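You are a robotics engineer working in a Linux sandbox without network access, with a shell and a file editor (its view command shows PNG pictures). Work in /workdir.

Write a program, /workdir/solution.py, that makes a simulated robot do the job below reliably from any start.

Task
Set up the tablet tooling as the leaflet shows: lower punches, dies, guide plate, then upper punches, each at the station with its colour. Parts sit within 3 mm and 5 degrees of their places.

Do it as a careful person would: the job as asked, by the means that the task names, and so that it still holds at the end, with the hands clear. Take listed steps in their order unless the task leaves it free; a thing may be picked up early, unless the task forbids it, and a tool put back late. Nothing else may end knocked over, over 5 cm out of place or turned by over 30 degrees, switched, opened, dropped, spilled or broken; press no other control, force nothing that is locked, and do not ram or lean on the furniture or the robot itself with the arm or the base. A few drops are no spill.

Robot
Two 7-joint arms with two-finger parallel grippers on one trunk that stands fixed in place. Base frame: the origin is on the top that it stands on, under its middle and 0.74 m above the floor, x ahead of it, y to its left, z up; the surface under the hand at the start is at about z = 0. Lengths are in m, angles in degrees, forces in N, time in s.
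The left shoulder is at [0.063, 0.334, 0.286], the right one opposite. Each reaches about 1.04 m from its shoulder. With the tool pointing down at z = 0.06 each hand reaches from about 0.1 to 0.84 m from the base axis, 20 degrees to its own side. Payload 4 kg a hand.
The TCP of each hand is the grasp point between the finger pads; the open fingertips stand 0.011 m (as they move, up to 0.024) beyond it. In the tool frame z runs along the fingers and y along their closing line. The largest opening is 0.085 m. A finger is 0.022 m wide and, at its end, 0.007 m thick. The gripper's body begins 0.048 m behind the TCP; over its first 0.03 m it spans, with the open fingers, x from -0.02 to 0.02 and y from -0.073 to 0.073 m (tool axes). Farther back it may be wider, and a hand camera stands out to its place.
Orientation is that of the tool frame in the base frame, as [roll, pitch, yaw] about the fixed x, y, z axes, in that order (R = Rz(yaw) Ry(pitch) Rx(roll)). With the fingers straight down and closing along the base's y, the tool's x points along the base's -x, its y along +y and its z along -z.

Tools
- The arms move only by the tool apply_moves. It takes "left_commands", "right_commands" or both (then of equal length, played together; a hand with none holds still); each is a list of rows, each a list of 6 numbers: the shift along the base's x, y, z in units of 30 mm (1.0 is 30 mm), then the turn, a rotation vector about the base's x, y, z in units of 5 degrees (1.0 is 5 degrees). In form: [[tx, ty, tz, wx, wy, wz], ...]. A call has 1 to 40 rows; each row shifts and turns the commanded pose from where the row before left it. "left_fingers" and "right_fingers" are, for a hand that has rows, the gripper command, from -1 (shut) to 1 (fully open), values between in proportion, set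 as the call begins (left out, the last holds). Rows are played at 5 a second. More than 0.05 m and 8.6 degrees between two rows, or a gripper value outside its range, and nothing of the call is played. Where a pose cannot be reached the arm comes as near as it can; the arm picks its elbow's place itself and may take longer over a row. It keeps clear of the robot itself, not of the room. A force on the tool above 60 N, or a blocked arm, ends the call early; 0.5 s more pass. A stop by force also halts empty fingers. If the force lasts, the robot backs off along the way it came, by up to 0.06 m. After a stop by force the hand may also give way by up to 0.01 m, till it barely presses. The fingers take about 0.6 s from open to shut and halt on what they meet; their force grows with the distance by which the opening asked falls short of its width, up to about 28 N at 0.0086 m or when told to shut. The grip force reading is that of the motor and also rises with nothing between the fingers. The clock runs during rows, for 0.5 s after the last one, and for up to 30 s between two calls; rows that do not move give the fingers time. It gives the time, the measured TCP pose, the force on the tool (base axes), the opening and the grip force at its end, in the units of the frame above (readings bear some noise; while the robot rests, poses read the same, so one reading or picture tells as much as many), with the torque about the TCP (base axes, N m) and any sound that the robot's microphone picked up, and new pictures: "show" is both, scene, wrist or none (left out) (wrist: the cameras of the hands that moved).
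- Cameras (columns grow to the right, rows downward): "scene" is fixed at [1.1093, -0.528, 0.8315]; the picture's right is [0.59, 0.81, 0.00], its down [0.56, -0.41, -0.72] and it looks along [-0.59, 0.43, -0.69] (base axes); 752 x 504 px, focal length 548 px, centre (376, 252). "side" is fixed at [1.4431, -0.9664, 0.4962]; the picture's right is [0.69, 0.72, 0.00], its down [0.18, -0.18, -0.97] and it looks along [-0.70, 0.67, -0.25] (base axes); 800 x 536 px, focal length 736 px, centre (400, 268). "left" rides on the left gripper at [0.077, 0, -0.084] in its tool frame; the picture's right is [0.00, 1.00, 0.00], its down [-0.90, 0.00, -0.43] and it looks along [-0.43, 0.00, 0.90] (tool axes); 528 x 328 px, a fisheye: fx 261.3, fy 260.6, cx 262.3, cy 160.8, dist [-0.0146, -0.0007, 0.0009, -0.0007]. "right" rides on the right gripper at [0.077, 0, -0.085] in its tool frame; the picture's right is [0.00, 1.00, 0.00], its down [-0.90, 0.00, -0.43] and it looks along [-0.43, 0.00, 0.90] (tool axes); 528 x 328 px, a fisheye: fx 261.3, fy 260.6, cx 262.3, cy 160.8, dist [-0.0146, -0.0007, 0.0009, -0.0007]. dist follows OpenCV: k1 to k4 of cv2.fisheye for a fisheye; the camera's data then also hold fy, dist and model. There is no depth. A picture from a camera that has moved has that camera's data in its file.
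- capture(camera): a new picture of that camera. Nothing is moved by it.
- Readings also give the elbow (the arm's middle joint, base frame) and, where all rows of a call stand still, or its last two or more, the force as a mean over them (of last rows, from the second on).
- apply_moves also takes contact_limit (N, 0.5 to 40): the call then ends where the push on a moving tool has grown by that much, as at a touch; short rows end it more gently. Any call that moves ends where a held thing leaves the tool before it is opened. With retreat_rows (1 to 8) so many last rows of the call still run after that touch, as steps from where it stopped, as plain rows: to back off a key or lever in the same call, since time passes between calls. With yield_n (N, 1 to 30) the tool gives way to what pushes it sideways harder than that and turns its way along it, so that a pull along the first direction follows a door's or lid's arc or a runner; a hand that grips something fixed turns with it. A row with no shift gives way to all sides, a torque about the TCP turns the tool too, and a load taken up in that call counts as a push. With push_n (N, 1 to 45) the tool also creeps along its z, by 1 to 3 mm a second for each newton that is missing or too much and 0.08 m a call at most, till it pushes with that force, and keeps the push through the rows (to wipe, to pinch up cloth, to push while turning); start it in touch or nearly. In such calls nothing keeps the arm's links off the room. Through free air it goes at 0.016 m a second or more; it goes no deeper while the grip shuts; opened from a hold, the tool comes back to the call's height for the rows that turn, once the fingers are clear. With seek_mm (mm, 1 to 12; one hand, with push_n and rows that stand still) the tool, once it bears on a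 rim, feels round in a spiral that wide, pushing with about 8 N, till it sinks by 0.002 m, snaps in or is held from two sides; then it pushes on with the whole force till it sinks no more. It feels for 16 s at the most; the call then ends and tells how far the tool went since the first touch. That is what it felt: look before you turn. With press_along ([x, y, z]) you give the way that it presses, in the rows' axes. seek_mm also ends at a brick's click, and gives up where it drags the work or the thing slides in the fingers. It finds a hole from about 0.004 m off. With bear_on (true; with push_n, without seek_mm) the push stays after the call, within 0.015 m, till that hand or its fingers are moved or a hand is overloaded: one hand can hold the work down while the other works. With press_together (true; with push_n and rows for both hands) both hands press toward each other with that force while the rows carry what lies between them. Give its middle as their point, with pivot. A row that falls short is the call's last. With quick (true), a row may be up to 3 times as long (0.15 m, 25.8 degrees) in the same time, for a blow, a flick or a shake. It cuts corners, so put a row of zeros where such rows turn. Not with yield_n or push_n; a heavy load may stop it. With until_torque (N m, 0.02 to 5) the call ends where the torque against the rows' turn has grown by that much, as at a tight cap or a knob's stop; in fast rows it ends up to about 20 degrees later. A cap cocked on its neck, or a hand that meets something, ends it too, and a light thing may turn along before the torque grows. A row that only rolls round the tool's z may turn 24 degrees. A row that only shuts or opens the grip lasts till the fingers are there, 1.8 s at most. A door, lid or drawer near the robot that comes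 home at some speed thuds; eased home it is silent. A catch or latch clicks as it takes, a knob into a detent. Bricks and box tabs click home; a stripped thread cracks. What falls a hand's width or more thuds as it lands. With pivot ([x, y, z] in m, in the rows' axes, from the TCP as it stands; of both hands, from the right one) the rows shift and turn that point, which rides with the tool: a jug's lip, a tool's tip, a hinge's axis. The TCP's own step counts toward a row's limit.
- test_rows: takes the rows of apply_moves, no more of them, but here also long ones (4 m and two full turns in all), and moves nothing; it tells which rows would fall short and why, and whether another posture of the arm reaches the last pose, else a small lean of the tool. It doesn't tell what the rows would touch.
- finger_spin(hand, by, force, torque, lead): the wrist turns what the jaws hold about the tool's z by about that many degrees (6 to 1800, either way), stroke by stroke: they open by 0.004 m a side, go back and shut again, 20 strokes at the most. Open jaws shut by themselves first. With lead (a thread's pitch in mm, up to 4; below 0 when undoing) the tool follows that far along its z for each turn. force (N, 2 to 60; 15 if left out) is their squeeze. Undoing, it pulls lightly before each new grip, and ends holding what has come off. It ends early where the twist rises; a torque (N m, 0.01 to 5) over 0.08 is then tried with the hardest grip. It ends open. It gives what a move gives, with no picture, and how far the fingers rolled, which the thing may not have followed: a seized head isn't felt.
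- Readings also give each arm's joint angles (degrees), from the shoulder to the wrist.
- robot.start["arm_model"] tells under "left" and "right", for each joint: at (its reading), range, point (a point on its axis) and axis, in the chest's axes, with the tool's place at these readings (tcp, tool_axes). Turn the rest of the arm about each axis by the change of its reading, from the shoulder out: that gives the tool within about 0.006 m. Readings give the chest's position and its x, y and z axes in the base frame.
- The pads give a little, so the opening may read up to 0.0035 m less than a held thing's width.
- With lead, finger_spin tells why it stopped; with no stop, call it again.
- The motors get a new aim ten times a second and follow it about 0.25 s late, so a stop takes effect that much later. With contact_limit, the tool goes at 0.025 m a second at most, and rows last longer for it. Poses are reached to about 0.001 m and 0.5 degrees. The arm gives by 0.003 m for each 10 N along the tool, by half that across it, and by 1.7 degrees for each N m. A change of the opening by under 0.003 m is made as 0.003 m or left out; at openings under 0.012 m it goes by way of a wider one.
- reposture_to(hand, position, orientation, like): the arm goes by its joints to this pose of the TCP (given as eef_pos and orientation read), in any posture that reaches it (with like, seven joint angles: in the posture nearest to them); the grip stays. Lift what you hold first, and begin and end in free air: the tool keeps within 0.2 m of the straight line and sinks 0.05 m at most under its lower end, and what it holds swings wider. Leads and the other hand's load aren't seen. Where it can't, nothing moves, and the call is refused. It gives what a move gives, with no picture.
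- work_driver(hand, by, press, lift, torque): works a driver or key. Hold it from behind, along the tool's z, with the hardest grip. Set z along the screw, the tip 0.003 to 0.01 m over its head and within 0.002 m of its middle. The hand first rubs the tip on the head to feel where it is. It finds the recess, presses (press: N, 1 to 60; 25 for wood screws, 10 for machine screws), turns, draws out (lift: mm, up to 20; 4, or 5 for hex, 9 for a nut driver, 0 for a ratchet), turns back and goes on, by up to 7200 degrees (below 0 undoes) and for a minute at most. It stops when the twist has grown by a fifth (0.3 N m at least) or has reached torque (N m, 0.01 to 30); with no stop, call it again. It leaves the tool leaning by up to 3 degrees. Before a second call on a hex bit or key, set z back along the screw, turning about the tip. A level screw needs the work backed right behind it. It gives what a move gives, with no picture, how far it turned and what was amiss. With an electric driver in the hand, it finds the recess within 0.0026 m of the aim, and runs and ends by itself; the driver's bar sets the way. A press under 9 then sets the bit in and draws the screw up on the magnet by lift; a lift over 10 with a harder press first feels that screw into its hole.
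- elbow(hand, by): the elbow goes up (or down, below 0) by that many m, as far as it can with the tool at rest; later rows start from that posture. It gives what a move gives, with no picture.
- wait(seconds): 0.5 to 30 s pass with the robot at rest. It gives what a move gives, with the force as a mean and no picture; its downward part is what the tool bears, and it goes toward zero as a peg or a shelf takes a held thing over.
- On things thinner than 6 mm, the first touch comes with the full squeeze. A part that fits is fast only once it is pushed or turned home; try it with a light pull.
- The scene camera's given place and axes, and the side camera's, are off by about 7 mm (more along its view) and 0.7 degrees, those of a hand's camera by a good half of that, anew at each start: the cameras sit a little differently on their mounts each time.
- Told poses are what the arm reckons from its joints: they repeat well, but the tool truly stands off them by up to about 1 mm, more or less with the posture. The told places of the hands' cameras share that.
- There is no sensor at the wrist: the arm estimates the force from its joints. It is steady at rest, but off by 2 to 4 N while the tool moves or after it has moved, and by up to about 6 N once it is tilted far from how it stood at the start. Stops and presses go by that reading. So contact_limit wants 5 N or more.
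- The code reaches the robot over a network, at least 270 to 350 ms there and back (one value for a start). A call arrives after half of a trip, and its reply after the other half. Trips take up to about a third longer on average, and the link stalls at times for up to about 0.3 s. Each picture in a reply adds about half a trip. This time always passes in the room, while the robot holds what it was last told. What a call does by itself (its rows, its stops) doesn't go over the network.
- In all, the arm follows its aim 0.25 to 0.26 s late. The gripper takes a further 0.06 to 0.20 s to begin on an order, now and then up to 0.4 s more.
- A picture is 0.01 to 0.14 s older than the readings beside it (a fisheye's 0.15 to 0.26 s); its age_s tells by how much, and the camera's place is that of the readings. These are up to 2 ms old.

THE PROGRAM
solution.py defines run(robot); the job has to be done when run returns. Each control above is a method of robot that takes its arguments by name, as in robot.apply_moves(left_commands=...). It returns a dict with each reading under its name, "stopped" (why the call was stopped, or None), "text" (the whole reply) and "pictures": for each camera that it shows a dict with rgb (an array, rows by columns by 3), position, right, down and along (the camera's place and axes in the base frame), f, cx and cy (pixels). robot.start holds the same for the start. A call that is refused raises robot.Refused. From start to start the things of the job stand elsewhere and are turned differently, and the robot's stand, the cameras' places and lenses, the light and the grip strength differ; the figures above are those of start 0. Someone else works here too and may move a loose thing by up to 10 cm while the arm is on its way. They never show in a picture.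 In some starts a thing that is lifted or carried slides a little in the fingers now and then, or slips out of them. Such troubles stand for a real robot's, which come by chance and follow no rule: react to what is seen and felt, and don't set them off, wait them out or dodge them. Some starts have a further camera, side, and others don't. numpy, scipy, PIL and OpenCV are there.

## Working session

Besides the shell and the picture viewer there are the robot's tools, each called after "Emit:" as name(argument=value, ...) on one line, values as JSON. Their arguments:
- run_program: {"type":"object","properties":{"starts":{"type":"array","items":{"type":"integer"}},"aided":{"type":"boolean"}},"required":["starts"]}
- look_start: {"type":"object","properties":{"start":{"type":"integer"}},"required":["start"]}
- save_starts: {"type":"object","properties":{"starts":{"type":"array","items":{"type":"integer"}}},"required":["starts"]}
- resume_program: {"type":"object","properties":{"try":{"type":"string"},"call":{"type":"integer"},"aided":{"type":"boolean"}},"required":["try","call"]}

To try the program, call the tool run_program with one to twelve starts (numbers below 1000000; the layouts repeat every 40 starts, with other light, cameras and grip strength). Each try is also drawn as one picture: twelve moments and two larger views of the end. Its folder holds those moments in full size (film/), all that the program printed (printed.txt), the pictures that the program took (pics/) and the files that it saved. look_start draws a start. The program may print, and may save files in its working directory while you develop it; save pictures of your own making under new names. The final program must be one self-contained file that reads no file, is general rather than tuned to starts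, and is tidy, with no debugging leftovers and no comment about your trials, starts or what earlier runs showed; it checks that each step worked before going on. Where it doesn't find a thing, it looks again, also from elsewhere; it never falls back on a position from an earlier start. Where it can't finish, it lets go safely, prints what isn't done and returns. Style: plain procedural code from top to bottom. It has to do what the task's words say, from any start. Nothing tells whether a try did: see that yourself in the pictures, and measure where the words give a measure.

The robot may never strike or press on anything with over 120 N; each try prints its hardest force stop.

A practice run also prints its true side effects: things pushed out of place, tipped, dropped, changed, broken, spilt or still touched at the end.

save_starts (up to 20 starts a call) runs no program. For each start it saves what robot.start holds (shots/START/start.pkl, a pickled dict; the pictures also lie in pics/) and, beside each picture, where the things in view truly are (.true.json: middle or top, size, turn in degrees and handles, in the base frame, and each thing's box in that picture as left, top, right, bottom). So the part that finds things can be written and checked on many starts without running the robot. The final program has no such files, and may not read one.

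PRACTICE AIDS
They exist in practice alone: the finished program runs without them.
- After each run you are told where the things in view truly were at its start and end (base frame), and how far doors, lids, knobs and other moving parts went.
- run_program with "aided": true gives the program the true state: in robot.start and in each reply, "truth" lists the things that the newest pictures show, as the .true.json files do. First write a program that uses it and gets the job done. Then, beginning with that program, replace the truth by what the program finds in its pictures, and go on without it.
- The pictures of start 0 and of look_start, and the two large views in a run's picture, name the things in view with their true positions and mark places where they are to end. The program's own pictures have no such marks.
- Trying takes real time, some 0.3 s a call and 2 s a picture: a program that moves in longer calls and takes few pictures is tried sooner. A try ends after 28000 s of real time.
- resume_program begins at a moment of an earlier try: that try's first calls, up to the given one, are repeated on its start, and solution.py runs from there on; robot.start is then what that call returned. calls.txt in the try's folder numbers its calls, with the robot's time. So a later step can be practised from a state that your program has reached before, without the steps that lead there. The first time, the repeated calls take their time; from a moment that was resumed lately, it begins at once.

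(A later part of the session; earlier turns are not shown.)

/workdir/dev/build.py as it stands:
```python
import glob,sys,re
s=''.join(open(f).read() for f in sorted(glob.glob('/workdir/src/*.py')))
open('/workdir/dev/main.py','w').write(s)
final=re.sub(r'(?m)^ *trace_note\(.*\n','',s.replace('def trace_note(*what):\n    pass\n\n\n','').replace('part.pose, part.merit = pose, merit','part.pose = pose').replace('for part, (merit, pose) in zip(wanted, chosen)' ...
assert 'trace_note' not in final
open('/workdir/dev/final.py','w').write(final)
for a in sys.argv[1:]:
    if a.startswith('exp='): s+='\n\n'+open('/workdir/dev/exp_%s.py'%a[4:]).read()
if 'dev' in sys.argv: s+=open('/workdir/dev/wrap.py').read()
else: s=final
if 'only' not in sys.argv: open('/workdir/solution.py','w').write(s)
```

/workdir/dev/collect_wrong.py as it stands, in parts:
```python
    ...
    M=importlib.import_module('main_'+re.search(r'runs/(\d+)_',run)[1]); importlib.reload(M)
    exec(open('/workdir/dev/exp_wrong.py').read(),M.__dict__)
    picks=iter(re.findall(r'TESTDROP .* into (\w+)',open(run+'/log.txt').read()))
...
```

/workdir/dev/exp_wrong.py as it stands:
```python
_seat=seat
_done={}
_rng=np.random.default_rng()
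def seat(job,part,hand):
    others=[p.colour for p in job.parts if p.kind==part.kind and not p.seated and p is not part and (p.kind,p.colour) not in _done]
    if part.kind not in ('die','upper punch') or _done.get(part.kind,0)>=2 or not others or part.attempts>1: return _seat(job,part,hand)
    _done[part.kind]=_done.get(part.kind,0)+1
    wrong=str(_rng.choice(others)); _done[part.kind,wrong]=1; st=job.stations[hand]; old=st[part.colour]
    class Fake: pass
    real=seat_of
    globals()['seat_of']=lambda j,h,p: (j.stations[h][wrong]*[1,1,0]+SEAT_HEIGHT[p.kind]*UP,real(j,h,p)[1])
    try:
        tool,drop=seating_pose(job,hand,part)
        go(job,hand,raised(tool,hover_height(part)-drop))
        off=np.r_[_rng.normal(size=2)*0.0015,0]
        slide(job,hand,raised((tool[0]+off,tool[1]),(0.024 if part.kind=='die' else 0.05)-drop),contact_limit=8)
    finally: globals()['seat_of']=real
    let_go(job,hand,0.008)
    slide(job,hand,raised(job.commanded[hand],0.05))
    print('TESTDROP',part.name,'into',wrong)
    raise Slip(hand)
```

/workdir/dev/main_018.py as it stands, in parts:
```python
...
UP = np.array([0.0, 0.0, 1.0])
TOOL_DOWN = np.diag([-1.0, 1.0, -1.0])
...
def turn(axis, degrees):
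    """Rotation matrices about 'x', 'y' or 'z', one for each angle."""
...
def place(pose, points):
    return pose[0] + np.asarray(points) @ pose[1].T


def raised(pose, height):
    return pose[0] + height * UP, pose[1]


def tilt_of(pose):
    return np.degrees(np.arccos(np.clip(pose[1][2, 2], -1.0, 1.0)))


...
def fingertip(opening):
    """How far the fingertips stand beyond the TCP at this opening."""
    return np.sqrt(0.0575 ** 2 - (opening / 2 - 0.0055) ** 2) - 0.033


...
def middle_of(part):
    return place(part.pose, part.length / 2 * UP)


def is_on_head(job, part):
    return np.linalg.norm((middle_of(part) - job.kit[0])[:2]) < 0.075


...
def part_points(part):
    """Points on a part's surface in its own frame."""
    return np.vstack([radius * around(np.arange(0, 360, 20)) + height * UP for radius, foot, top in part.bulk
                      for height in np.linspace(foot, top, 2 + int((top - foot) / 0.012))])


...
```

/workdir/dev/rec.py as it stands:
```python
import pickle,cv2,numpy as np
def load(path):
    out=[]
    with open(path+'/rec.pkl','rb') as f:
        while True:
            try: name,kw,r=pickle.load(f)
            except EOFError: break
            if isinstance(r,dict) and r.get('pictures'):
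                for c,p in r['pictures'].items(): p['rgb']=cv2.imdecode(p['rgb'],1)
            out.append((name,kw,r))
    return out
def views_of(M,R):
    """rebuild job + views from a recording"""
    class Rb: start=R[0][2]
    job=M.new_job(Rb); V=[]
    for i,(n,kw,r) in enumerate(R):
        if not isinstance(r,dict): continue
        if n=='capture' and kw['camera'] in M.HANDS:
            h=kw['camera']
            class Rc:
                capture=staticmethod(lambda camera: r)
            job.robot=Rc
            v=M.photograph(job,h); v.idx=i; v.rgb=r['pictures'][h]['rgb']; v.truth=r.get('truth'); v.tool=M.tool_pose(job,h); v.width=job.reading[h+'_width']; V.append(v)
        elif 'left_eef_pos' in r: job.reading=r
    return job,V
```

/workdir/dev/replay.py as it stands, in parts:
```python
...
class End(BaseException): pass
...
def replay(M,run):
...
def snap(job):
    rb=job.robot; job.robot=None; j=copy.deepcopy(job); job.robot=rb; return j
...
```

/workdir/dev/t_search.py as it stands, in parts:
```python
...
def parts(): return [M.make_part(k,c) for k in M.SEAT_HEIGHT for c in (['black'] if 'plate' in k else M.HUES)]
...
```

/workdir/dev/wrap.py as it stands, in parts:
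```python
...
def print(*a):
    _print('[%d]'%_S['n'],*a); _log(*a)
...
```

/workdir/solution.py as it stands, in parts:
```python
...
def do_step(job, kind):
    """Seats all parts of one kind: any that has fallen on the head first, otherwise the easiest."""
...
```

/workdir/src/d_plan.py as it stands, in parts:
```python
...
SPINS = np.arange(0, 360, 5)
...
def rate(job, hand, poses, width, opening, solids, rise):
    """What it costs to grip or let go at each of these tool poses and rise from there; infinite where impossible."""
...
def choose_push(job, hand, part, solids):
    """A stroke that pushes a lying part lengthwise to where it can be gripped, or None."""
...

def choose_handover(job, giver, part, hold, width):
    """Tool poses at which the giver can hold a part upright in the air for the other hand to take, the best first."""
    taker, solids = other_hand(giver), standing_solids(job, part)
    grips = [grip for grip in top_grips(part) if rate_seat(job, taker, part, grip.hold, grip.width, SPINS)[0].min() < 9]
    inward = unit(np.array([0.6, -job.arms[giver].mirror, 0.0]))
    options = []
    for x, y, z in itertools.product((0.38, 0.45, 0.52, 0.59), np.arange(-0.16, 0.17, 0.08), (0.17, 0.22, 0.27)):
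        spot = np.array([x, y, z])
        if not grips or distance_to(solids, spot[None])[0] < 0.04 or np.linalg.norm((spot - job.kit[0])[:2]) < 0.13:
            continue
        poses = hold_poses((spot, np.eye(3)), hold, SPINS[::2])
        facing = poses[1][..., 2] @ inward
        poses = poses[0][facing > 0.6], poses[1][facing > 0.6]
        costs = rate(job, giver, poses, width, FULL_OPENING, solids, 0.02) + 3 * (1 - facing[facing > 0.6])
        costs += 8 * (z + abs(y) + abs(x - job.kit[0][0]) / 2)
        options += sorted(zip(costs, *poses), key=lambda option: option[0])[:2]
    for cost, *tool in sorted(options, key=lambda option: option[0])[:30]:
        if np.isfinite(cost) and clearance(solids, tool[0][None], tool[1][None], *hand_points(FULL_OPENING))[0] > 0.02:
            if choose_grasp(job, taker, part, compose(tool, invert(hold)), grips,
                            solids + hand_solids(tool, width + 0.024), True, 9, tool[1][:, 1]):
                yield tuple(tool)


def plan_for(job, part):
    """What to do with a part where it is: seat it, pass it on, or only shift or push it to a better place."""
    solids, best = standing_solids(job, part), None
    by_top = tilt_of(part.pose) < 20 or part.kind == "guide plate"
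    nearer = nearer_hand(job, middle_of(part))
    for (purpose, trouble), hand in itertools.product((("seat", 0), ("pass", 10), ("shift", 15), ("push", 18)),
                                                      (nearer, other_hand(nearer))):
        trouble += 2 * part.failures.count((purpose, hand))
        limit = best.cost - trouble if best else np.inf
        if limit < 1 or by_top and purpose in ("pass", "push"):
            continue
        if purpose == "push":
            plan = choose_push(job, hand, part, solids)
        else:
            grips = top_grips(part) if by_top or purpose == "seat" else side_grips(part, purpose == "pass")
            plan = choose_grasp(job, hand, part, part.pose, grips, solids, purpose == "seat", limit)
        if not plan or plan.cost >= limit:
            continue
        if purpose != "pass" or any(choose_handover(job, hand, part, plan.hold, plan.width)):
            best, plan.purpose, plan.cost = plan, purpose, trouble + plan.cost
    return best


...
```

Emit:
run_program(starts=[280,284,287,291], aided=true)

```text
start 280: the program ran to its end; ended at 1249 s after 534 calls; force stops 0; side effects: none; picture: runs/018_start280/film.png
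truly, at the start (base frame, m): red lower punch middle [0.712, -0.313, 0.01], turned 95.0 degrees; red die middle [0.54, -0.269, 0.02], turned 164.0 degrees; red upper punch middle [0.538, 0.343, 0.019], turned -38.0 degrees; yellow lower punch middle [0.665, -0.184, 0.044], turned -98.0 degrees; yellow die middle [0.506, -0.414, 0.017], turned -80.0 degrees; yellow upper punch middle [0.432, 0.222, 0.057], turned 161.0 degrees; green lower punch middle [0.605, -0.435, 0.035], turned -24.0 degrees; green die middle [0.452, -0.165, 0.02], turned 165.0 degrees; green upper punch middle [0.462, 0.089, 0.057], turned 108.0 degrees; blue lower punch middle [0.657, -0.236, 0.044], turned 165.0 degrees; blue die middle [0.543, -0.322, 0.02], turned -63.0 degrees; blue upper punch middle [0.475, 0.255, 0.057], turned 90.0 degrees; punch guide plate middle [0.579, 0.205, 0.028], turned -93.0 degrees; tooling head middle [0.515, -0.025, 0.074], turned 90.0 degrees; tooling kit board middle [0.535, -0.025, 0.028], turned 90.0 degrees; tooling leaflet middle [0.25, -0.069, 0.133], turned 95.0 degrees
truly, at the end (base frame, m): red lower punch middle [0.542, -0.052, 0.056], turned -169.0 degrees; red die middle [0.542, -0.052, 0.086], turned 150.0 degrees; red upper punch middle [0.542, -0.052, 0.138], turned 1.0 degrees; yellow lower punch middle [0.542, 0.002, 0.056], turned -11.0 degrees; yellow die middle [0.542, 0.002, 0.086], turned 71.0 degrees; yellow upper punch middle [0.542, 0.002, 0.138], turned -154.0 degrees; green lower punch middle [0.488, 0.002, 0.056], turned -42.0 degrees; green die middle [0.488, 0.002, 0.086], turned 127.0 degrees; green upper punch middle [0.489, 0.002, 0.138], turned 101.0 degrees; blue lower punch middle [0.488, -0.052, 0.056], turned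 168.0 degrees; blue die middle [0.488, -0.052, 0.086], turned -6.0 degrees; blue upper punch middle [0.488, -0.052, 0.139], turned 103.0 degrees; punch guide plate middle [0.515, -0.025, 0.146], turned -89.0 degrees
[170] TESTDROP green die into yellow
[170] green die: it slipped out of the fingers
[236] TESTDROP yellow die into blue
[236] yellow die: it slipped out of the fingers
[326] guide plate: it has moved
[372] TESTDROP yellow upper punch into red
[372] yellow upper punch: it slipped out of the fingers
[431] TESTDROP blue upper punch into green
[431] blue upper punch: it slipped out of the fingers
[534] The tooling is set up.
[534] real 1578 cpu 144

start 284: the program ran to its end; ended at 676 s after 258 calls; force stops 0; side effects: none; picture: runs/018_start284/film.png
truly, at the start (base frame, m): red lower punch middle [0.609, -0.292, 0.044], turned 133.0 degrees; red die middle [0.509, -0.199, 0.02], turned 169.0 degrees; red upper punch middle [0.551, 0.408, 0.018], turned -138.0 degrees; yellow lower punch middle [0.583, -0.163, 0.044], turned 82.0 degrees; yellow die middle [0.443, -0.397, 0.011], turned 119.0 degrees; yellow upper punch middle [0.493, 0.212, 0.057], turned -4.0 degrees; green lower punch middle [0.616, -0.394, 0.035], turned 140.0 degrees; green die middle [0.522, -0.121, 0.02], turned -39.0 degrees; green upper punch middle [0.557, 0.182, 0.057], turned 140.0 degrees; blue lower punch middle [0.691, -0.195, 0.044], turned -73.0 degrees; blue die middle [0.525, -0.261, 0.02], turned 90.0 degrees; blue upper punch middle [0.487, 0.306, 0.057], turned 16.0 degrees; punch guide plate middle [0.728, 0.201, 0.028], turned -114.0 degrees; tooling leaflet middle [0.244, -0.065, 0.133], turned 83.0 degrees; tooling head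 middle [0.565, 0.025, 0.074], turned 90.0 degrees
truly, at the end (base frame, m): red lower punch middle [0.592, -0.002, 0.056], turned -114.0 degrees; red die middle [0.592, -0.002, 0.086], turned 150.0 degrees; red upper punch middle [0.591, 0.439, 0.013], turned -155.0 degrees; yellow lower punch middle [0.592, 0.052, 0.056], turned -1.0 degrees; yellow die middle [0.443, -0.397, 0.011], turned 119.0 degrees; yellow upper punch middle [0.493, 0.212, 0.057], turned -4.0 degrees; green lower punch middle [0.538, 0.052, 0.056], turned 113.0 degrees; green die middle [0.554, -0.198, 0.02], turned -43.0 degrees; green upper punch middle [0.557, 0.182, 0.057], turned 140.0 degrees; blue lower punch middle [0.538, -0.002, 0.056], turned -60.0 degrees; blue die middle [0.591, 0.053, 0.094], turned 169.0 degrees; blue upper punch middle [0.487, 0.306, 0.057], turned 16.0 degrees; punch guide plate middle [0.728, 0.201, 0.028], turned -114.0 degrees
[158] TESTDROP red die into blue
[158] red die: it slipped out of the fingers
[221] TESTDROP blue die into yellow
[221] blue die: it slipped out of the fingers
[256] Stopped: the blue die could not be seated.
[258] Not done: yellow die, green die, blue die, guide plate, red upper punch, yellow upper punch, green upper punch, blue upper punch
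[258] real 861 cpu 133

start 287: the program ran to its end; ended at 1367 s after 544 calls; force stops 0; side effects: none; picture: runs/018_start287/film.png
truly, at the start (base frame, m): red lower punch middle [0.757, -0.127, 0.044], turned 135.0 degrees; red die middle [0.621, -0.161, 0.02], turned 135.0 degrees; red upper punch middle [0.223, 0.286, 0.019], turned 61.0 degrees; yellow lower punch middle [0.684, 0.033, 0.044], turned -22.0 degrees; yellow die middle [0.735, -0.228, 0.02], turned 12.0 degrees; yellow upper punch middle [0.301, 0.159, 0.057], turned 135.0 degrees; green lower punch middle [0.823, -0.119, 0.044], turned 129.0 degrees; green die middle [0.58, -0.12, 0.02], turned 135.0 degrees; green upper punch middle [0.383, 0.122, 0.057], turned 112.0 degrees; blue lower punch middle [0.673, -0.124, 0.044], turned -88.0 degrees; blue die middle [0.662, -0.202, 0.02], turned 135.0 degrees; blue upper punch middle [0.229, 0.182, 0.057], turned -28.0 degrees; punch guide plate middle [0.487, 0.264, 0.027], turned -122.0 degrees; tooling leaflet middle [0.237, -0.171, 0.133], turned 146.0 degrees; tooling head middle [0.488, 0.028, 0.074], turned 135.0 degrees; tooling kit board middle [0.502, 0.042, 0.028], turned 135.0 degrees
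truly, at the end (base frame, m): red lower punch middle [0.526, 0.028, 0.056], turned -93.0 degrees; red die middle [0.526, 0.028, 0.086], turned -63.0 degrees; red upper punch middle [0.526, 0.028, 0.138], turned 171.0 degrees; yellow lower punch middle [0.488, 0.067, 0.056], turned -127.0 degrees; yellow die middle [0.488, 0.066, 0.086], turned 162.0 degrees; yellow upper punch middle [0.489, 0.066, 0.138], turned 84.0 degrees; green lower punch middle [0.45, 0.029, 0.056], turned 104.0 degrees; green die middle [0.45, 0.028, 0.086], turned -17.0 degrees; green upper punch middle [0.45, 0.028, 0.138], turned -17.0 degrees; blue lower punch middle [0.488, -0.01, 0.056], turned 53.0 degrees; blue die middle [0.488, -0.01, 0.086], turned 157.0 degrees; blue upper punch middle [0.488, -0.009, 0.138], turned -35.0 degrees; punch guide plate middle [0.488, 0.028, 0.146], turned -135.0 degrees
[79] yellow lower punch: it slipped out of the fingers
[173] TESTDROP green die into yellow
[173] green die: it slipped out of the fingers
[231] TESTDROP red die into blue
[231] red die: it slipped out of the fingers
[359] TESTDROP green upper punch into yellow
[359] green upper punch: it slipped out of the fingers
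[419] TESTDROP blue upper punch into red
[419] blue upper punch: it slipped out of the fingers
[489] red upper punch: no clear way for the arm
[544] The tooling is set up.
[544] real 1673 cpu 183

start 291: the program ran to its end; ended at 1207 s after 509 calls; force stops 0; side effects: none; picture: runs/018_start291/film.png
truly, at the start (base frame, m): red lower punch middle [0.757, -0.127, 0.044], turned 135.0 degrees; red die middle [0.623, -0.112, 0.02], turned -118.0 degrees; red upper punch middle [0.207, 0.29, 0.018], turned 70.0 degrees; yellow lower punch middle [0.647, -0.046, 0.044], turned 178.0 degrees; yellow die middle [0.675, -0.26, 0.02], turned 34.0 degrees; yellow upper punch middle [0.301, 0.159, 0.057], turned 135.0 degrees; green lower punch middle [0.759, -0.221, 0.044], turned -95.0 degrees; green die middle [0.553, -0.144, 0.02], turned -13.0 degrees; green upper punch middle [0.388, 0.076, 0.057], turned 62.0 degrees; blue lower punch middle [0.684, -0.134, 0.044], turned 118.0 degrees; blue die middle [0.634, -0.219, 0.02], turned 12.0 degrees; blue upper punch middle [0.262, 0.198, 0.057], turned 135.0 degrees; punch guide plate middle [0.411, 0.179, 0.028], turned -138.0 degrees; tooling leaflet middle [0.276, -0.152, 0.133], turned 127.0 degrees; tooling head middle [0.488, 0.028, 0.074], turned 135.0 degrees; tooling kit board middle [0.502, 0.042, 0.028], turned 135.0 degrees
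truly, at the end (base frame, m): red lower punch middle [0.526, 0.028, 0.056], turned -79.0 degrees; red die middle [0.526, 0.028, 0.086], turned -75.0 degrees; red upper punch middle [0.526, 0.028, 0.138], turned -162.0 degrees; yellow lower punch middle [0.488, 0.066, 0.056], turned -45.0 degrees; yellow die middle [0.488, 0.066, 0.086], turned 165.0 degrees; yellow upper punch middle [0.488, 0.066, 0.138], turned 128.0 degrees; green lower punch middle [0.45, 0.029, 0.056], turned -93.0 degrees; green die middle [0.45, 0.028, 0.086], turned 14.0 degrees; green upper punch middle [0.45, 0.028, 0.138], turned 17.0 degrees; blue lower punch middle [0.488, -0.01, 0.056], turned 80.0 degrees; blue die middle [0.488, -0.01, 0.086], turned 130.0 degrees; blue upper punch middle [0.488, -0.01, 0.138], turned -46.0 degrees; punch guide plate middle [0.488, 0.028, 0.146], turned -135.0 degrees
[141] green die: it has moved
[164] TESTDROP red die into green
[164] red die: it slipped out of the fingers
[219] TESTDROP yellow die into blue
[219] yellow die: it slipped out of the fingers
[343] TESTDROP green upper punch into blue
[343] green upper punch: it slipped out of the fingers
[400] TESTDROP blue upper punch into red
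[400] blue upper punch: it slipped out of the fingers
[509] The tooling is set up.
[509] real 1549 cpu 146
```

```bash
cd /workdir; tail -25 runs/018_start284/log.txt | cut -c1-220; cat dev/replay.py
```

```text
[152 t=381]     red die grip 29.9 of 30.0  at [ 510.3 -199.    20.1] tilt 0.0 moved [0. 0. 0.] ERR [1.3 0.  0.1] tilt 0 (149)
[158 t=394] TESTDROP red die into blue
[158 t=394] red die: it slipped out of the fingers
[170 t=424]     red die search for ['red die']  at [565.8  25.8  11. ] tilt 0.0 moved [0. 0. 0.] ERR [ 26.8  25.8 -91. ] tilt 0 (170)
[179 t=449]     red die search for ['red die']  at [565.8  25.8  11. ] tilt 0.0 moved [0. 0. 0.] ERR [ 26.8  25.8 -91. ] tilt 0 (179)
[183 t=459]     red die locate 2 m=0.81 at [5.392e+02 1.000e-01 1.021e+02] tilt 0.9 moved [-0.3  0.1  0.4] ERR [0.2 0.1 0.1] tilt 0 (183)
[183 t=459]     red die plan seat left 0.7  at [5.392e+02 1.000e-01 1.021e+02] tilt 0.9 moved [0. 0. 0.] ERR [0.2 0.1 0.1] tilt 0 (183)
[188 t=470]     red die last look 0.76/0.95 m=0.79 at [539.3  -0.  102.4] tilt 0.7 moved [ 0.  -0.1  0.3] ERR [ 0.3 -0.   0.4] tilt 0 (188)
[191 t=476]     red die grip 29.1 of 30.0  at [539.3  -0.  102.4] tilt 0.7 moved [0. 0. 0.] ERR [ 0.3 -0.   0.4] tilt 0 (188)
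[195 t=484]     red die in hand kept 0.80 m=0.80 at [591.8  -1.5 165.8] tilt 0.1 moved [ 0.   0.  -0.1] ERR [-0.2  0.5 -0.2] tilt 1 (195)
[198 t=491]     red die lowered, short -0.4 drop 3.0 F [1.0, -1.0, -0.5]  at [591.6  -1.4  88.5] tilt 0.1 moved [0. 0. 0.] ERR [ -0.4   0.6 -77.5] tilt 1 (195)
[203 t=500]     red die felt True -0.5  at [591.7  -1.5  86. ] tilt 0.0 moved [0. 0. 0.] ERR [ -0.3   0.5 -80. ] tilt 1 (195)
[207 t=509]     blue die locate 1 m=0.77 at [ 525.9 -261.1   20. ] tilt 0.0 moved [-0.2 -0.4  0.2] ERR [ 0.9 -0.1  0. ] tilt 0 (207)
[207 t=509]     blue die plan seat right 0.6  at [ 525.9 -261.1   20. ] tilt 0.0 moved [0. 0. 0.] ERR [ 0.9 -0.1  0. ] tilt 0 (207)
[211 t=515]     blue die last look 0.73/0.96 m=0.76 at [ 526.2 -261.1   20. ] tilt 0.0 moved [ 0.3  0.  -0. ] ERR [ 1.2 -0.1  0. ] tilt 0 (211)
[214 t=521]     blue die grip 29.9 of 30.0  at [ 526.2 -261.1   20. ] tilt 0.0 moved [0. 0. 0.] ERR [ 1.2 -0.1  0. ] tilt 0 (211)
[221 t=536] TESTDROP blue die into yellow
[221 t=536] blue die: it slipped out of the fingers
[232 t=560]     blue die search for ['blue die']  at [565.8  25.8  11. ] tilt 0.0 moved [0. 0. 0.] ERR [-25.2 -27.2 -83. ] tilt 28 (232)
[240 t=578]     blue die search for ['blue die']  at [565.8  25.8  11. ] tilt 0.0 moved [0. 0. 0.] ERR [-25.2 -27.2 -83. ] tilt 28 (240)
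[248 t=620]     blue die search for ['blue die']  at [565.8  25.8  11. ] tilt 0.0 moved [0. 0. 0.] ERR [-25.2 -27.2 -83. ] tilt 28 (248)
[256 t=664]     blue die search for ['blue die']  at [565.8  25.8  11. ] tilt 0.0 moved [0. 0. 0.] ERR [-25.2 -27.2 -83. ] tilt 28 (256)
[256 t=664] Stopped: the blue die could not be seated.
[258 t=676] Not done: yellow die, green die, blue die, guide plate, red upper punch, yellow upper punch, green upper punch, blue upper punch
[258 t=676] real 861 cpu 133
"""replays a recording through a program version; hooks collect state"""
import os; os.environ['OMP_NUM_THREADS']=os.environ['OPENBLAS_NUM_THREADS']='1'
import sys,copy,pickle,importlib,numpy as np; sys.path.insert(0,'/workdir/dev')
from rec import load
np.set_printoptions(precision=1,suppress=True,linewidth=170)
class End(BaseException): pass
class Robot:
    class Refused(Exception): pass
    def __init__(s,run): s.R=load(run); s.start=s.R[0][2]; s.n=0; s.truth={}
    def __getattr__(s,name):
        def call(**kw):
            s.n+=1
            if s.n>=len(s.R) or s.R[s.n][0]!=name: raise End(s.n)
            r=s.R[s.n][2]
            if isinstance(r,str): raise s.Refused(r)
            if name=='capture':
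                for t in r.get('truth') or []: s.truth[t['name'].replace('punch guide','guide')]=t
            return r
        return call
def replay(M,run):
    rb=Robot(run); mv=M.make_view
    def make_view(p,hand=None):
        v=mv(p,hand); v.rgb=p['rgb']; v.idx=rb.n; v.truth=dict(rb.truth); return v
    M.make_view=make_view
    try: M.run(rb)
    except End as e: print('replay ends at',e)
    M.make_view=mv
    return rb
def snap(job):
    rb=job.robot; job.robot=None; j=copy.deepcopy(job); job.robot=rb; return j
def with_drops(M,run):
    """lets a replay skip over the drop harness"""
    import re
    drops=[(int(m[1]),m[2]) for m in re.finditer(r'\[(\d+) t=\d+\] TESTDROP (.*?) f=',open(run+'/log.txt').read())]
    _take=M.take
    def take(job,part,plan,views):
        _take(job,part,plan,views); rb=job.robot
        for n,name in drops:
            if name==part.name and 0<n-rb.n<6:
                while rb.n<n:
                    rb.n+=1; r=rb.R[rb.n][2]
                    if rb.n==n: job.held[plan.hand]=None
                    if isinstance(r,dict): M.take_reading(job,r)
                job.commanded[plan.hand]=M.tool_pose(job,plan.hand)
                raise M.Slip(plan.hand)
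    M.take=take
```

```bash
cd /workdir && cat dev/wrap.py && python3 - <<'E'
p='src/d_plan.py'; s=open(p).read()
old="def choose_handover("
new='''def choose_press(job, hand, part, solids):
    """A stroke down on the high edge of a die that is cocked on the head, to set it level."""
    edge = max(place(part.pose, part_points(part)), key=lambda point: point[2])
    rotations = turn("z", SPINS) @ TOOL_DOWN
    tools = edge - fingertip(0.0) * rotations[..., 2]
    costs = rate(job, hand, (tools - 0.01 * UP, rotations), 0.0, 0.0, solids, 0.12)
    touch = tools[np.argmin(costs)], rotations[np.argmin(costs)]
    return SimpleNamespace(cost=costs.min(), hand=hand, stroke=[raised(touch, 0.008), raised(touch, -0.01)])


def choose_handover('''
assert s.count(old)==1
s=s.replace(old,new)
old="""            plan = choose_push(job, hand, part, solids)
"""
new="""            cocked = part.kind == "die" and is_on_head(job, part)
            plan = (choose_press if cocked else choose_push)(job, hand, part, solids)
"""
assert old in s
s=s.replace(old,new)
open(p,'w').write(s)
E
python3 dev/build.py only
cat > dev/t_press.py <<'E'
import sys; sys.path.insert(0,'/workdir/dev')
from replay import *
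import main_018 as M, main as N
exec(open('/workdir/dev/exp_wrong.py').read(),M.__dict__)
fa=M.find_again
def find_again(job,parts,near):
    fa(job,parts,near)
    print(job.robot.n,[(p.name,p.pose and (M.middle_of(p)*1e3,M.tilt_of(p.pose))) for p in parts])
    if job.robot.n==240:
        pickle.dump(snap(job),open('/workdir/dev/job284.pkl','wb'))
        pl=N.plan_for(job,parts[0]); print(pl, parts[0].pose); raise End(0)
M.find_again=find_again
replay(M,'/workdir/runs/018_start284')
E
timeout 550 python3 dev/t_press.py; sed -n 236,243p runs/018_start284/calls.txt | cut -c1-160
```

```text
# ---- development wrapper: records every call
import pickle as _pk, time as _tm, traceback as _tb, sys as _sys
_run=run
_S={'n':0,'t':0,'truth':{},'log':None}
_print=print
def print(*a):
    _print('[%d]'%_S['n'],*a); _log(*a)
def _log(*a):
    _S['log'].write('[%d t=%.0f] '%(_S['n'],_S['t'])+' '.join(map(str,a))+'\n'); _S['log'].flush()
def trace_note(what,part,merit,pose):
    t=_S['truth'].get(part.name); c=place(pose,part.length/2*UP); old=place(part.pose,part.length/2*UP) if part.pose else c
    _log('   ',part.name,what,'m=%.2f'%merit if merit else '','at',np.round(c*1e3,1),'tilt %.1f'%tilt_of(pose),'moved',np.round((c-old)*1e3,1),
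         ('ERR %s tilt %d (%d)'%(np.round((c-t[0]['centre'])*1e3,1),t[0]['tilt'],t[1])) if t else '')
class _Rec:
    def __init__(s,robot):
        s._r=robot; s.Refused=robot.Refused; s.start=robot.start; s.f=open('rec.pkl','wb'); _S['log']=open('log.txt','w'); _S['n']=0; s._save('start',{},robot.start)
    def _save(s,name,kw,r):
        if isinstance(r,dict):
            for t in r.get('truth') or []:
                if name=='capture': _S['truth'][t['name'].replace('punch guide','guide')]=(t,_S['n'])
            _S['t']=r.get('clock',_S['t'])
            if r.get('pictures'):
                r=dict(r); r['pictures']={c:dict(p,rgb=cv2.imencode('.png',p['rgb'])[1]) for c,p in r['pictures'].items()}
        _pk.dump((name,kw,r),s.f); s.f.flush()
    def __getattr__(s,name):
        def call(**kw):
            _S['n']+=1
            try: r=getattr(s._r,name)(**kw)
            except s.Refused as e:
                _log('REFUSED',name,str(e)[:300]); s._save(name,kw,str(e)); raise
            s._save(name,kw,r)
            extra=[l for l in r['text'].split('\n') if l and not l.startswith(('left_','right_','chest','clock','left joints','right joints')) and name!='capture']
            extra=[e for e in extra if 'changed by as much' not in e]
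            if extra: _log(name,[e[:200] for e in extra])
            return r
        return call
def run(robot):
    t=_tm.time(); c=_tm.process_time()
    _run(_Rec(robot))
    print('real %.0f cpu %.0f'%(_tm.time()-t,_tm.process_time()-c))
145 [('green die', (array([ 555.2, -197.7,   20. ]), np.float64(0.00015777034729042063)))]
red die: no clear way for the arm
replay ends at 158
236 569.1 s capture
237 574.5 s reposture_to
238 574.8 s capture
239 577.6 s reposture_to
240 578.0 s capture
241 603.6 s reposture_to
242 604.0 s capture
243 609.4 s reposture_to
```

```bash
cd /workdir && sed -i "s|^fa=M.find_again|import types; _c=iter(['blue','yellow']); M._rng=types.SimpleNamespace(choice=lambda o: next(_c),normal=lambda size: np.zeros(size))\nfa=M.find_again|" dev/t_press.py && timeout 550 python3 dev/t_press.py
```

```text
145 [('green die', (array([ 555.2, -197.7,   20. ]), np.float64(0.00015777034729042063)))]
TESTDROP red die into blue
red die: it slipped out of the fingers
179 [('red die', (array([539.6,  -0. , 101.7]), np.float64(2.280813126053656)))]
TESTDROP blue die into yellow
blue die: it slipped out of the fingers
240 [('blue die', (array([590.3,  53.3,  94. ]), np.float64(27.795180999613006)))]
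namespace(cost=np.float64(21.116487900573397), hand='left', stroke=[(array([0.6, 0. , 0.1]), array([[ 0.8,  0.6,  0. ],
       [ 0.6, -0.8,  0. ],
       [ 0. ,  0. , -1. ]])), (array([0.6, 0. , 0.1]), array([[ 0.8,  0.6,  0. ],
       [ 0.6, -0.8,  0. ],
       [ 0. ,  0. , -1. ]]))], purpose='push') (array([0.6, 0. , 0.1]), array([[ 0.9,  0.2, -0.3],
       [-0.1,  0.9,  0.3],
       [ 0.4, -0.3,  0.9]]))
replay ends at 0
```

```bash
cd /workdir && cat > dev/exp_resume.py <<'E'
import pickle as _p
def run(robot):
    job=_p.load(open('/workdir/dev/job284.pkl','rb')); job.robot=robot
    for p in job.parts:
        if p.kind=='die' and p.colour!='blue' and not p.seated: p.kind='skip'
    do_step(job,'die')
    print('seated',[p.name for p in job.parts if p.seated])
E
python3 dev/build.py dev exp=resume
```

```text
(no output)
```

Emit:
resume_program(try="018_start284", call=240, aided=true)

```text
start 284: the program ran to its end; ended at 724 s after 52 calls; force stops 0; side effects: none; picture: runs/019_start284/film.png
truly, at the start (base frame, m): red lower punch middle [0.609, -0.292, 0.044], turned 133.0 degrees; red die middle [0.509, -0.199, 0.02], turned 169.0 degrees; red upper punch middle [0.551, 0.408, 0.018], turned -138.0 degrees; yellow lower punch middle [0.583, -0.163, 0.044], turned 82.0 degrees; yellow die middle [0.443, -0.397, 0.011], turned 119.0 degrees; yellow upper punch middle [0.493, 0.212, 0.057], turned -4.0 degrees; green lower punch middle [0.616, -0.394, 0.035], turned 140.0 degrees; green die middle [0.522, -0.121, 0.02], turned -39.0 degrees; green upper punch middle [0.557, 0.182, 0.057], turned 140.0 degrees; blue lower punch middle [0.691, -0.195, 0.044], turned -73.0 degrees; blue die middle [0.525, -0.261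, 0.02], turned 90.0 degrees; blue upper punch middle [0.487, 0.306, 0.057], turned 16.0 degrees; punch guide plate middle [0.728, 0.201, 0.028], turned -114.0 degrees; tooling leaflet middle [0.244, -0.065, 0.133], turned 83.0 degrees; tooling head middle [0.565, 0.025, 0.074], turned 90.0 degrees
truly, at the end (base frame, m): red lower punch middle [0.592, -0.002, 0.056], turned -114.0 degrees; red die middle [0.592, -0.002, 0.086], turned 150.0 degrees; red upper punch middle [0.591, 0.439, 0.013], turned -154.0 degrees; yellow lower punch middle [0.592, 0.052, 0.056], turned -1.0 degrees; yellow die middle [0.443, -0.397, 0.011], turned 119.0 degrees; yellow upper punch middle [0.493, 0.212, 0.057], turned -4.0 degrees; green lower punch middle [0.538, 0.052, 0.056], turned 113.0 degrees; green die middle [0.554, -0.198, 0.02], turned -43.0 degrees; green upper punch middle [0.557, 0.182, 0.057], turned 140.0 degrees; blue lower punch middle [0.538, -0.002, 0.056], turned -60.0 degrees; blue die middle [0.538, -0.002, 0.086], turned 155.0 degrees; blue upper punch middle [0.487, 0.306, 0.057], turned 16.0 degrees; punch guide plate middle [0.728, 0.201, 0.028], turned -114.0 degrees; tooling head middle [0.565, 0.025, 0.074], turned 90.0 degrees; tooling kit board middle [0.585, 0.025, 0.028], turned 90.0 degrees; tooling leaflet middle [0.244, -0.065, 0.133], turned 83.0 degrees
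[52] seated ['red lower punch', 'yellow lower punch', 'green lower punch', 'blue lower punch', 'red die', 'blue die']
[52] real 181 cpu 38
```

```bash
cd /workdir && cut -c1-200 runs/019_start284/log.txt; python3 dev/build.py dev && cp dev/main.py dev/main_020.py; cat dev/score.py
```

```text
[4 t=598]     blue die locate 2 m=0.78 at [590.6  53.4  95.2] tilt 27.7 moved [0.3 0.2 1.3] ERR [-0.4  0.4  1.2] tilt 28 (4)
[4 t=598]     blue die plan push left 20.0  at [590.6  53.4  95.2] tilt 27.7 moved [0. 0. 0.] ERR [-0.4  0.4  1.2] tilt 28 (4)
[18 t=637]     blue die search for ['blue die']  at [565.8  25.8  11. ] tilt 0.0 moved [0. 0. 0.] ERR [-25.2 -28.2 -83. ] tilt 20 (18)
[26 t=654]     blue die search for ['blue die']  at [565.8  25.8  11. ] tilt 0.0 moved [0. 0. 0.] ERR [-25.2 -28.2 -83. ] tilt 20 (26)
[30 t=670]     blue die locate 2 m=0.81 at [591.   53.9  94.2] tilt 20.4 moved [-0.3  0.3 -0. ] ERR [ 0.  -0.1  0.2] tilt 20 (30)
[30 t=670]     blue die plan seat left 7.1  at [591.   53.9  94.2] tilt 20.4 moved [0. 0. 0.] ERR [ 0.  -0.1  0.2] tilt 20 (30)
[36 t=694]     blue die last look 0.82/0.93 m=0.82 at [591.   53.8  94.2] tilt 20.7 moved [-0.  -0.1  0. ] ERR [-0.  -0.2  0.2] tilt 20 (36)
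[39 t=700]     blue die grip 29.9 of 30.0  at [591.   53.8  94.2] tilt 20.7 moved [0. 0. 0.] ERR [-0.  -0.2  0.2] tilt 20 (36)
[43 t=706]     blue die in hand kept 0.75 m=0.76 at [537.6  -1.9 166.6] tilt 0.2 moved [0.  0.  0.6] ERR [-0.4  0.1  0.6] tilt 0 (43)
[46 t=714]     blue die lowered, short -0.3 drop 5.5 F [0.9, 0.2, 0.1]  at [538.4  -1.7  91.2] tilt 0.3 moved [0. 0. 0.] ERR [  0.4   0.3 -74.8] tilt 0 (43)
[51 t=722]     blue die felt True -0.7  at [538.   -1.5  86. ] tilt 0.0 moved [0. 0. 0.] ERR [ -0.    0.5 -80. ] tilt 0 (43)
[52 t=724] seated ['red lower punch', 'yellow lower punch', 'green lower punch', 'blue lower punch', 'red die', 'blue die']
[52 t=724] real 181 cpu 38
"""summary of the logs of a run: anomalies and margins"""
import sys,glob,re,numpy as np
for d in sorted(glob.glob('/workdir/runs/%s_start*'%sys.argv[1])):
    L=open(d+'/log.txt').read().split('\n'); out=[]
    for l in L:
        m=re.match(r'\[(\d+) t=\d+\] +(.*)',l)
        if not m: continue
        n,t=m[1],m[2]
        if 'REFUSED' in t: out.append(n+' REFUSED '+t[8:70])
        elif t.startswith(('apply_moves','reposture_to')):
            if 'thud' not in t and 'held thing left' not in t and 'touch' not in t: out.append(n+' '+t[:130])
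        elif ': ' in t and 'ERR' not in t and ' at [' not in t: out.append(n+' '+t[:90])
        elif 'SLID' in t or 'set down' in t or 'neighbours' in t: out.append(n+' '+re.sub(r' +',' ',t)[:140])
        elif m2:=re.search(r'plan (\w+) (\w+) ([\d.]+)',t):
            if m2[1] in('shift','push') or float(m2[3])%10>5: out.append(n+' '+t.split(' at [')[0])
        elif m2:=re.search(r'lowered, short (\S+) drop (\S+)',t):
            if float(m2[1])>4: out.append(n+' '+t.split(' at [')[0])
        elif m2:=re.search(r'felt (\w+) (\S+)',t):
            if m2[1]!='True' or abs(float(m2[2]))>1.6: out.append(n+' '+t.split(' at [')[0])
        elif m2:=re.search(r'last look (\S+)/(\S+)',t):
            if float(m2[1])<0.5*float(m2[2]): out.append(n+' '+t.split(' at [')[0])
        elif m2:=re.search(r'locate (\d) m=(\S+)',t):
            if float(m2[2])<0.5: out.append(n+' '+t.split(' at [')[0])
        elif m2:=re.search(r'in hand kept (\S+) m=(\S+)',t):
            if float(m2[1])<0.5: out.append(n+' '+t.split(' at [')[0])
    print(d.split('/')[-1],'|',' ; '.join(out))
```

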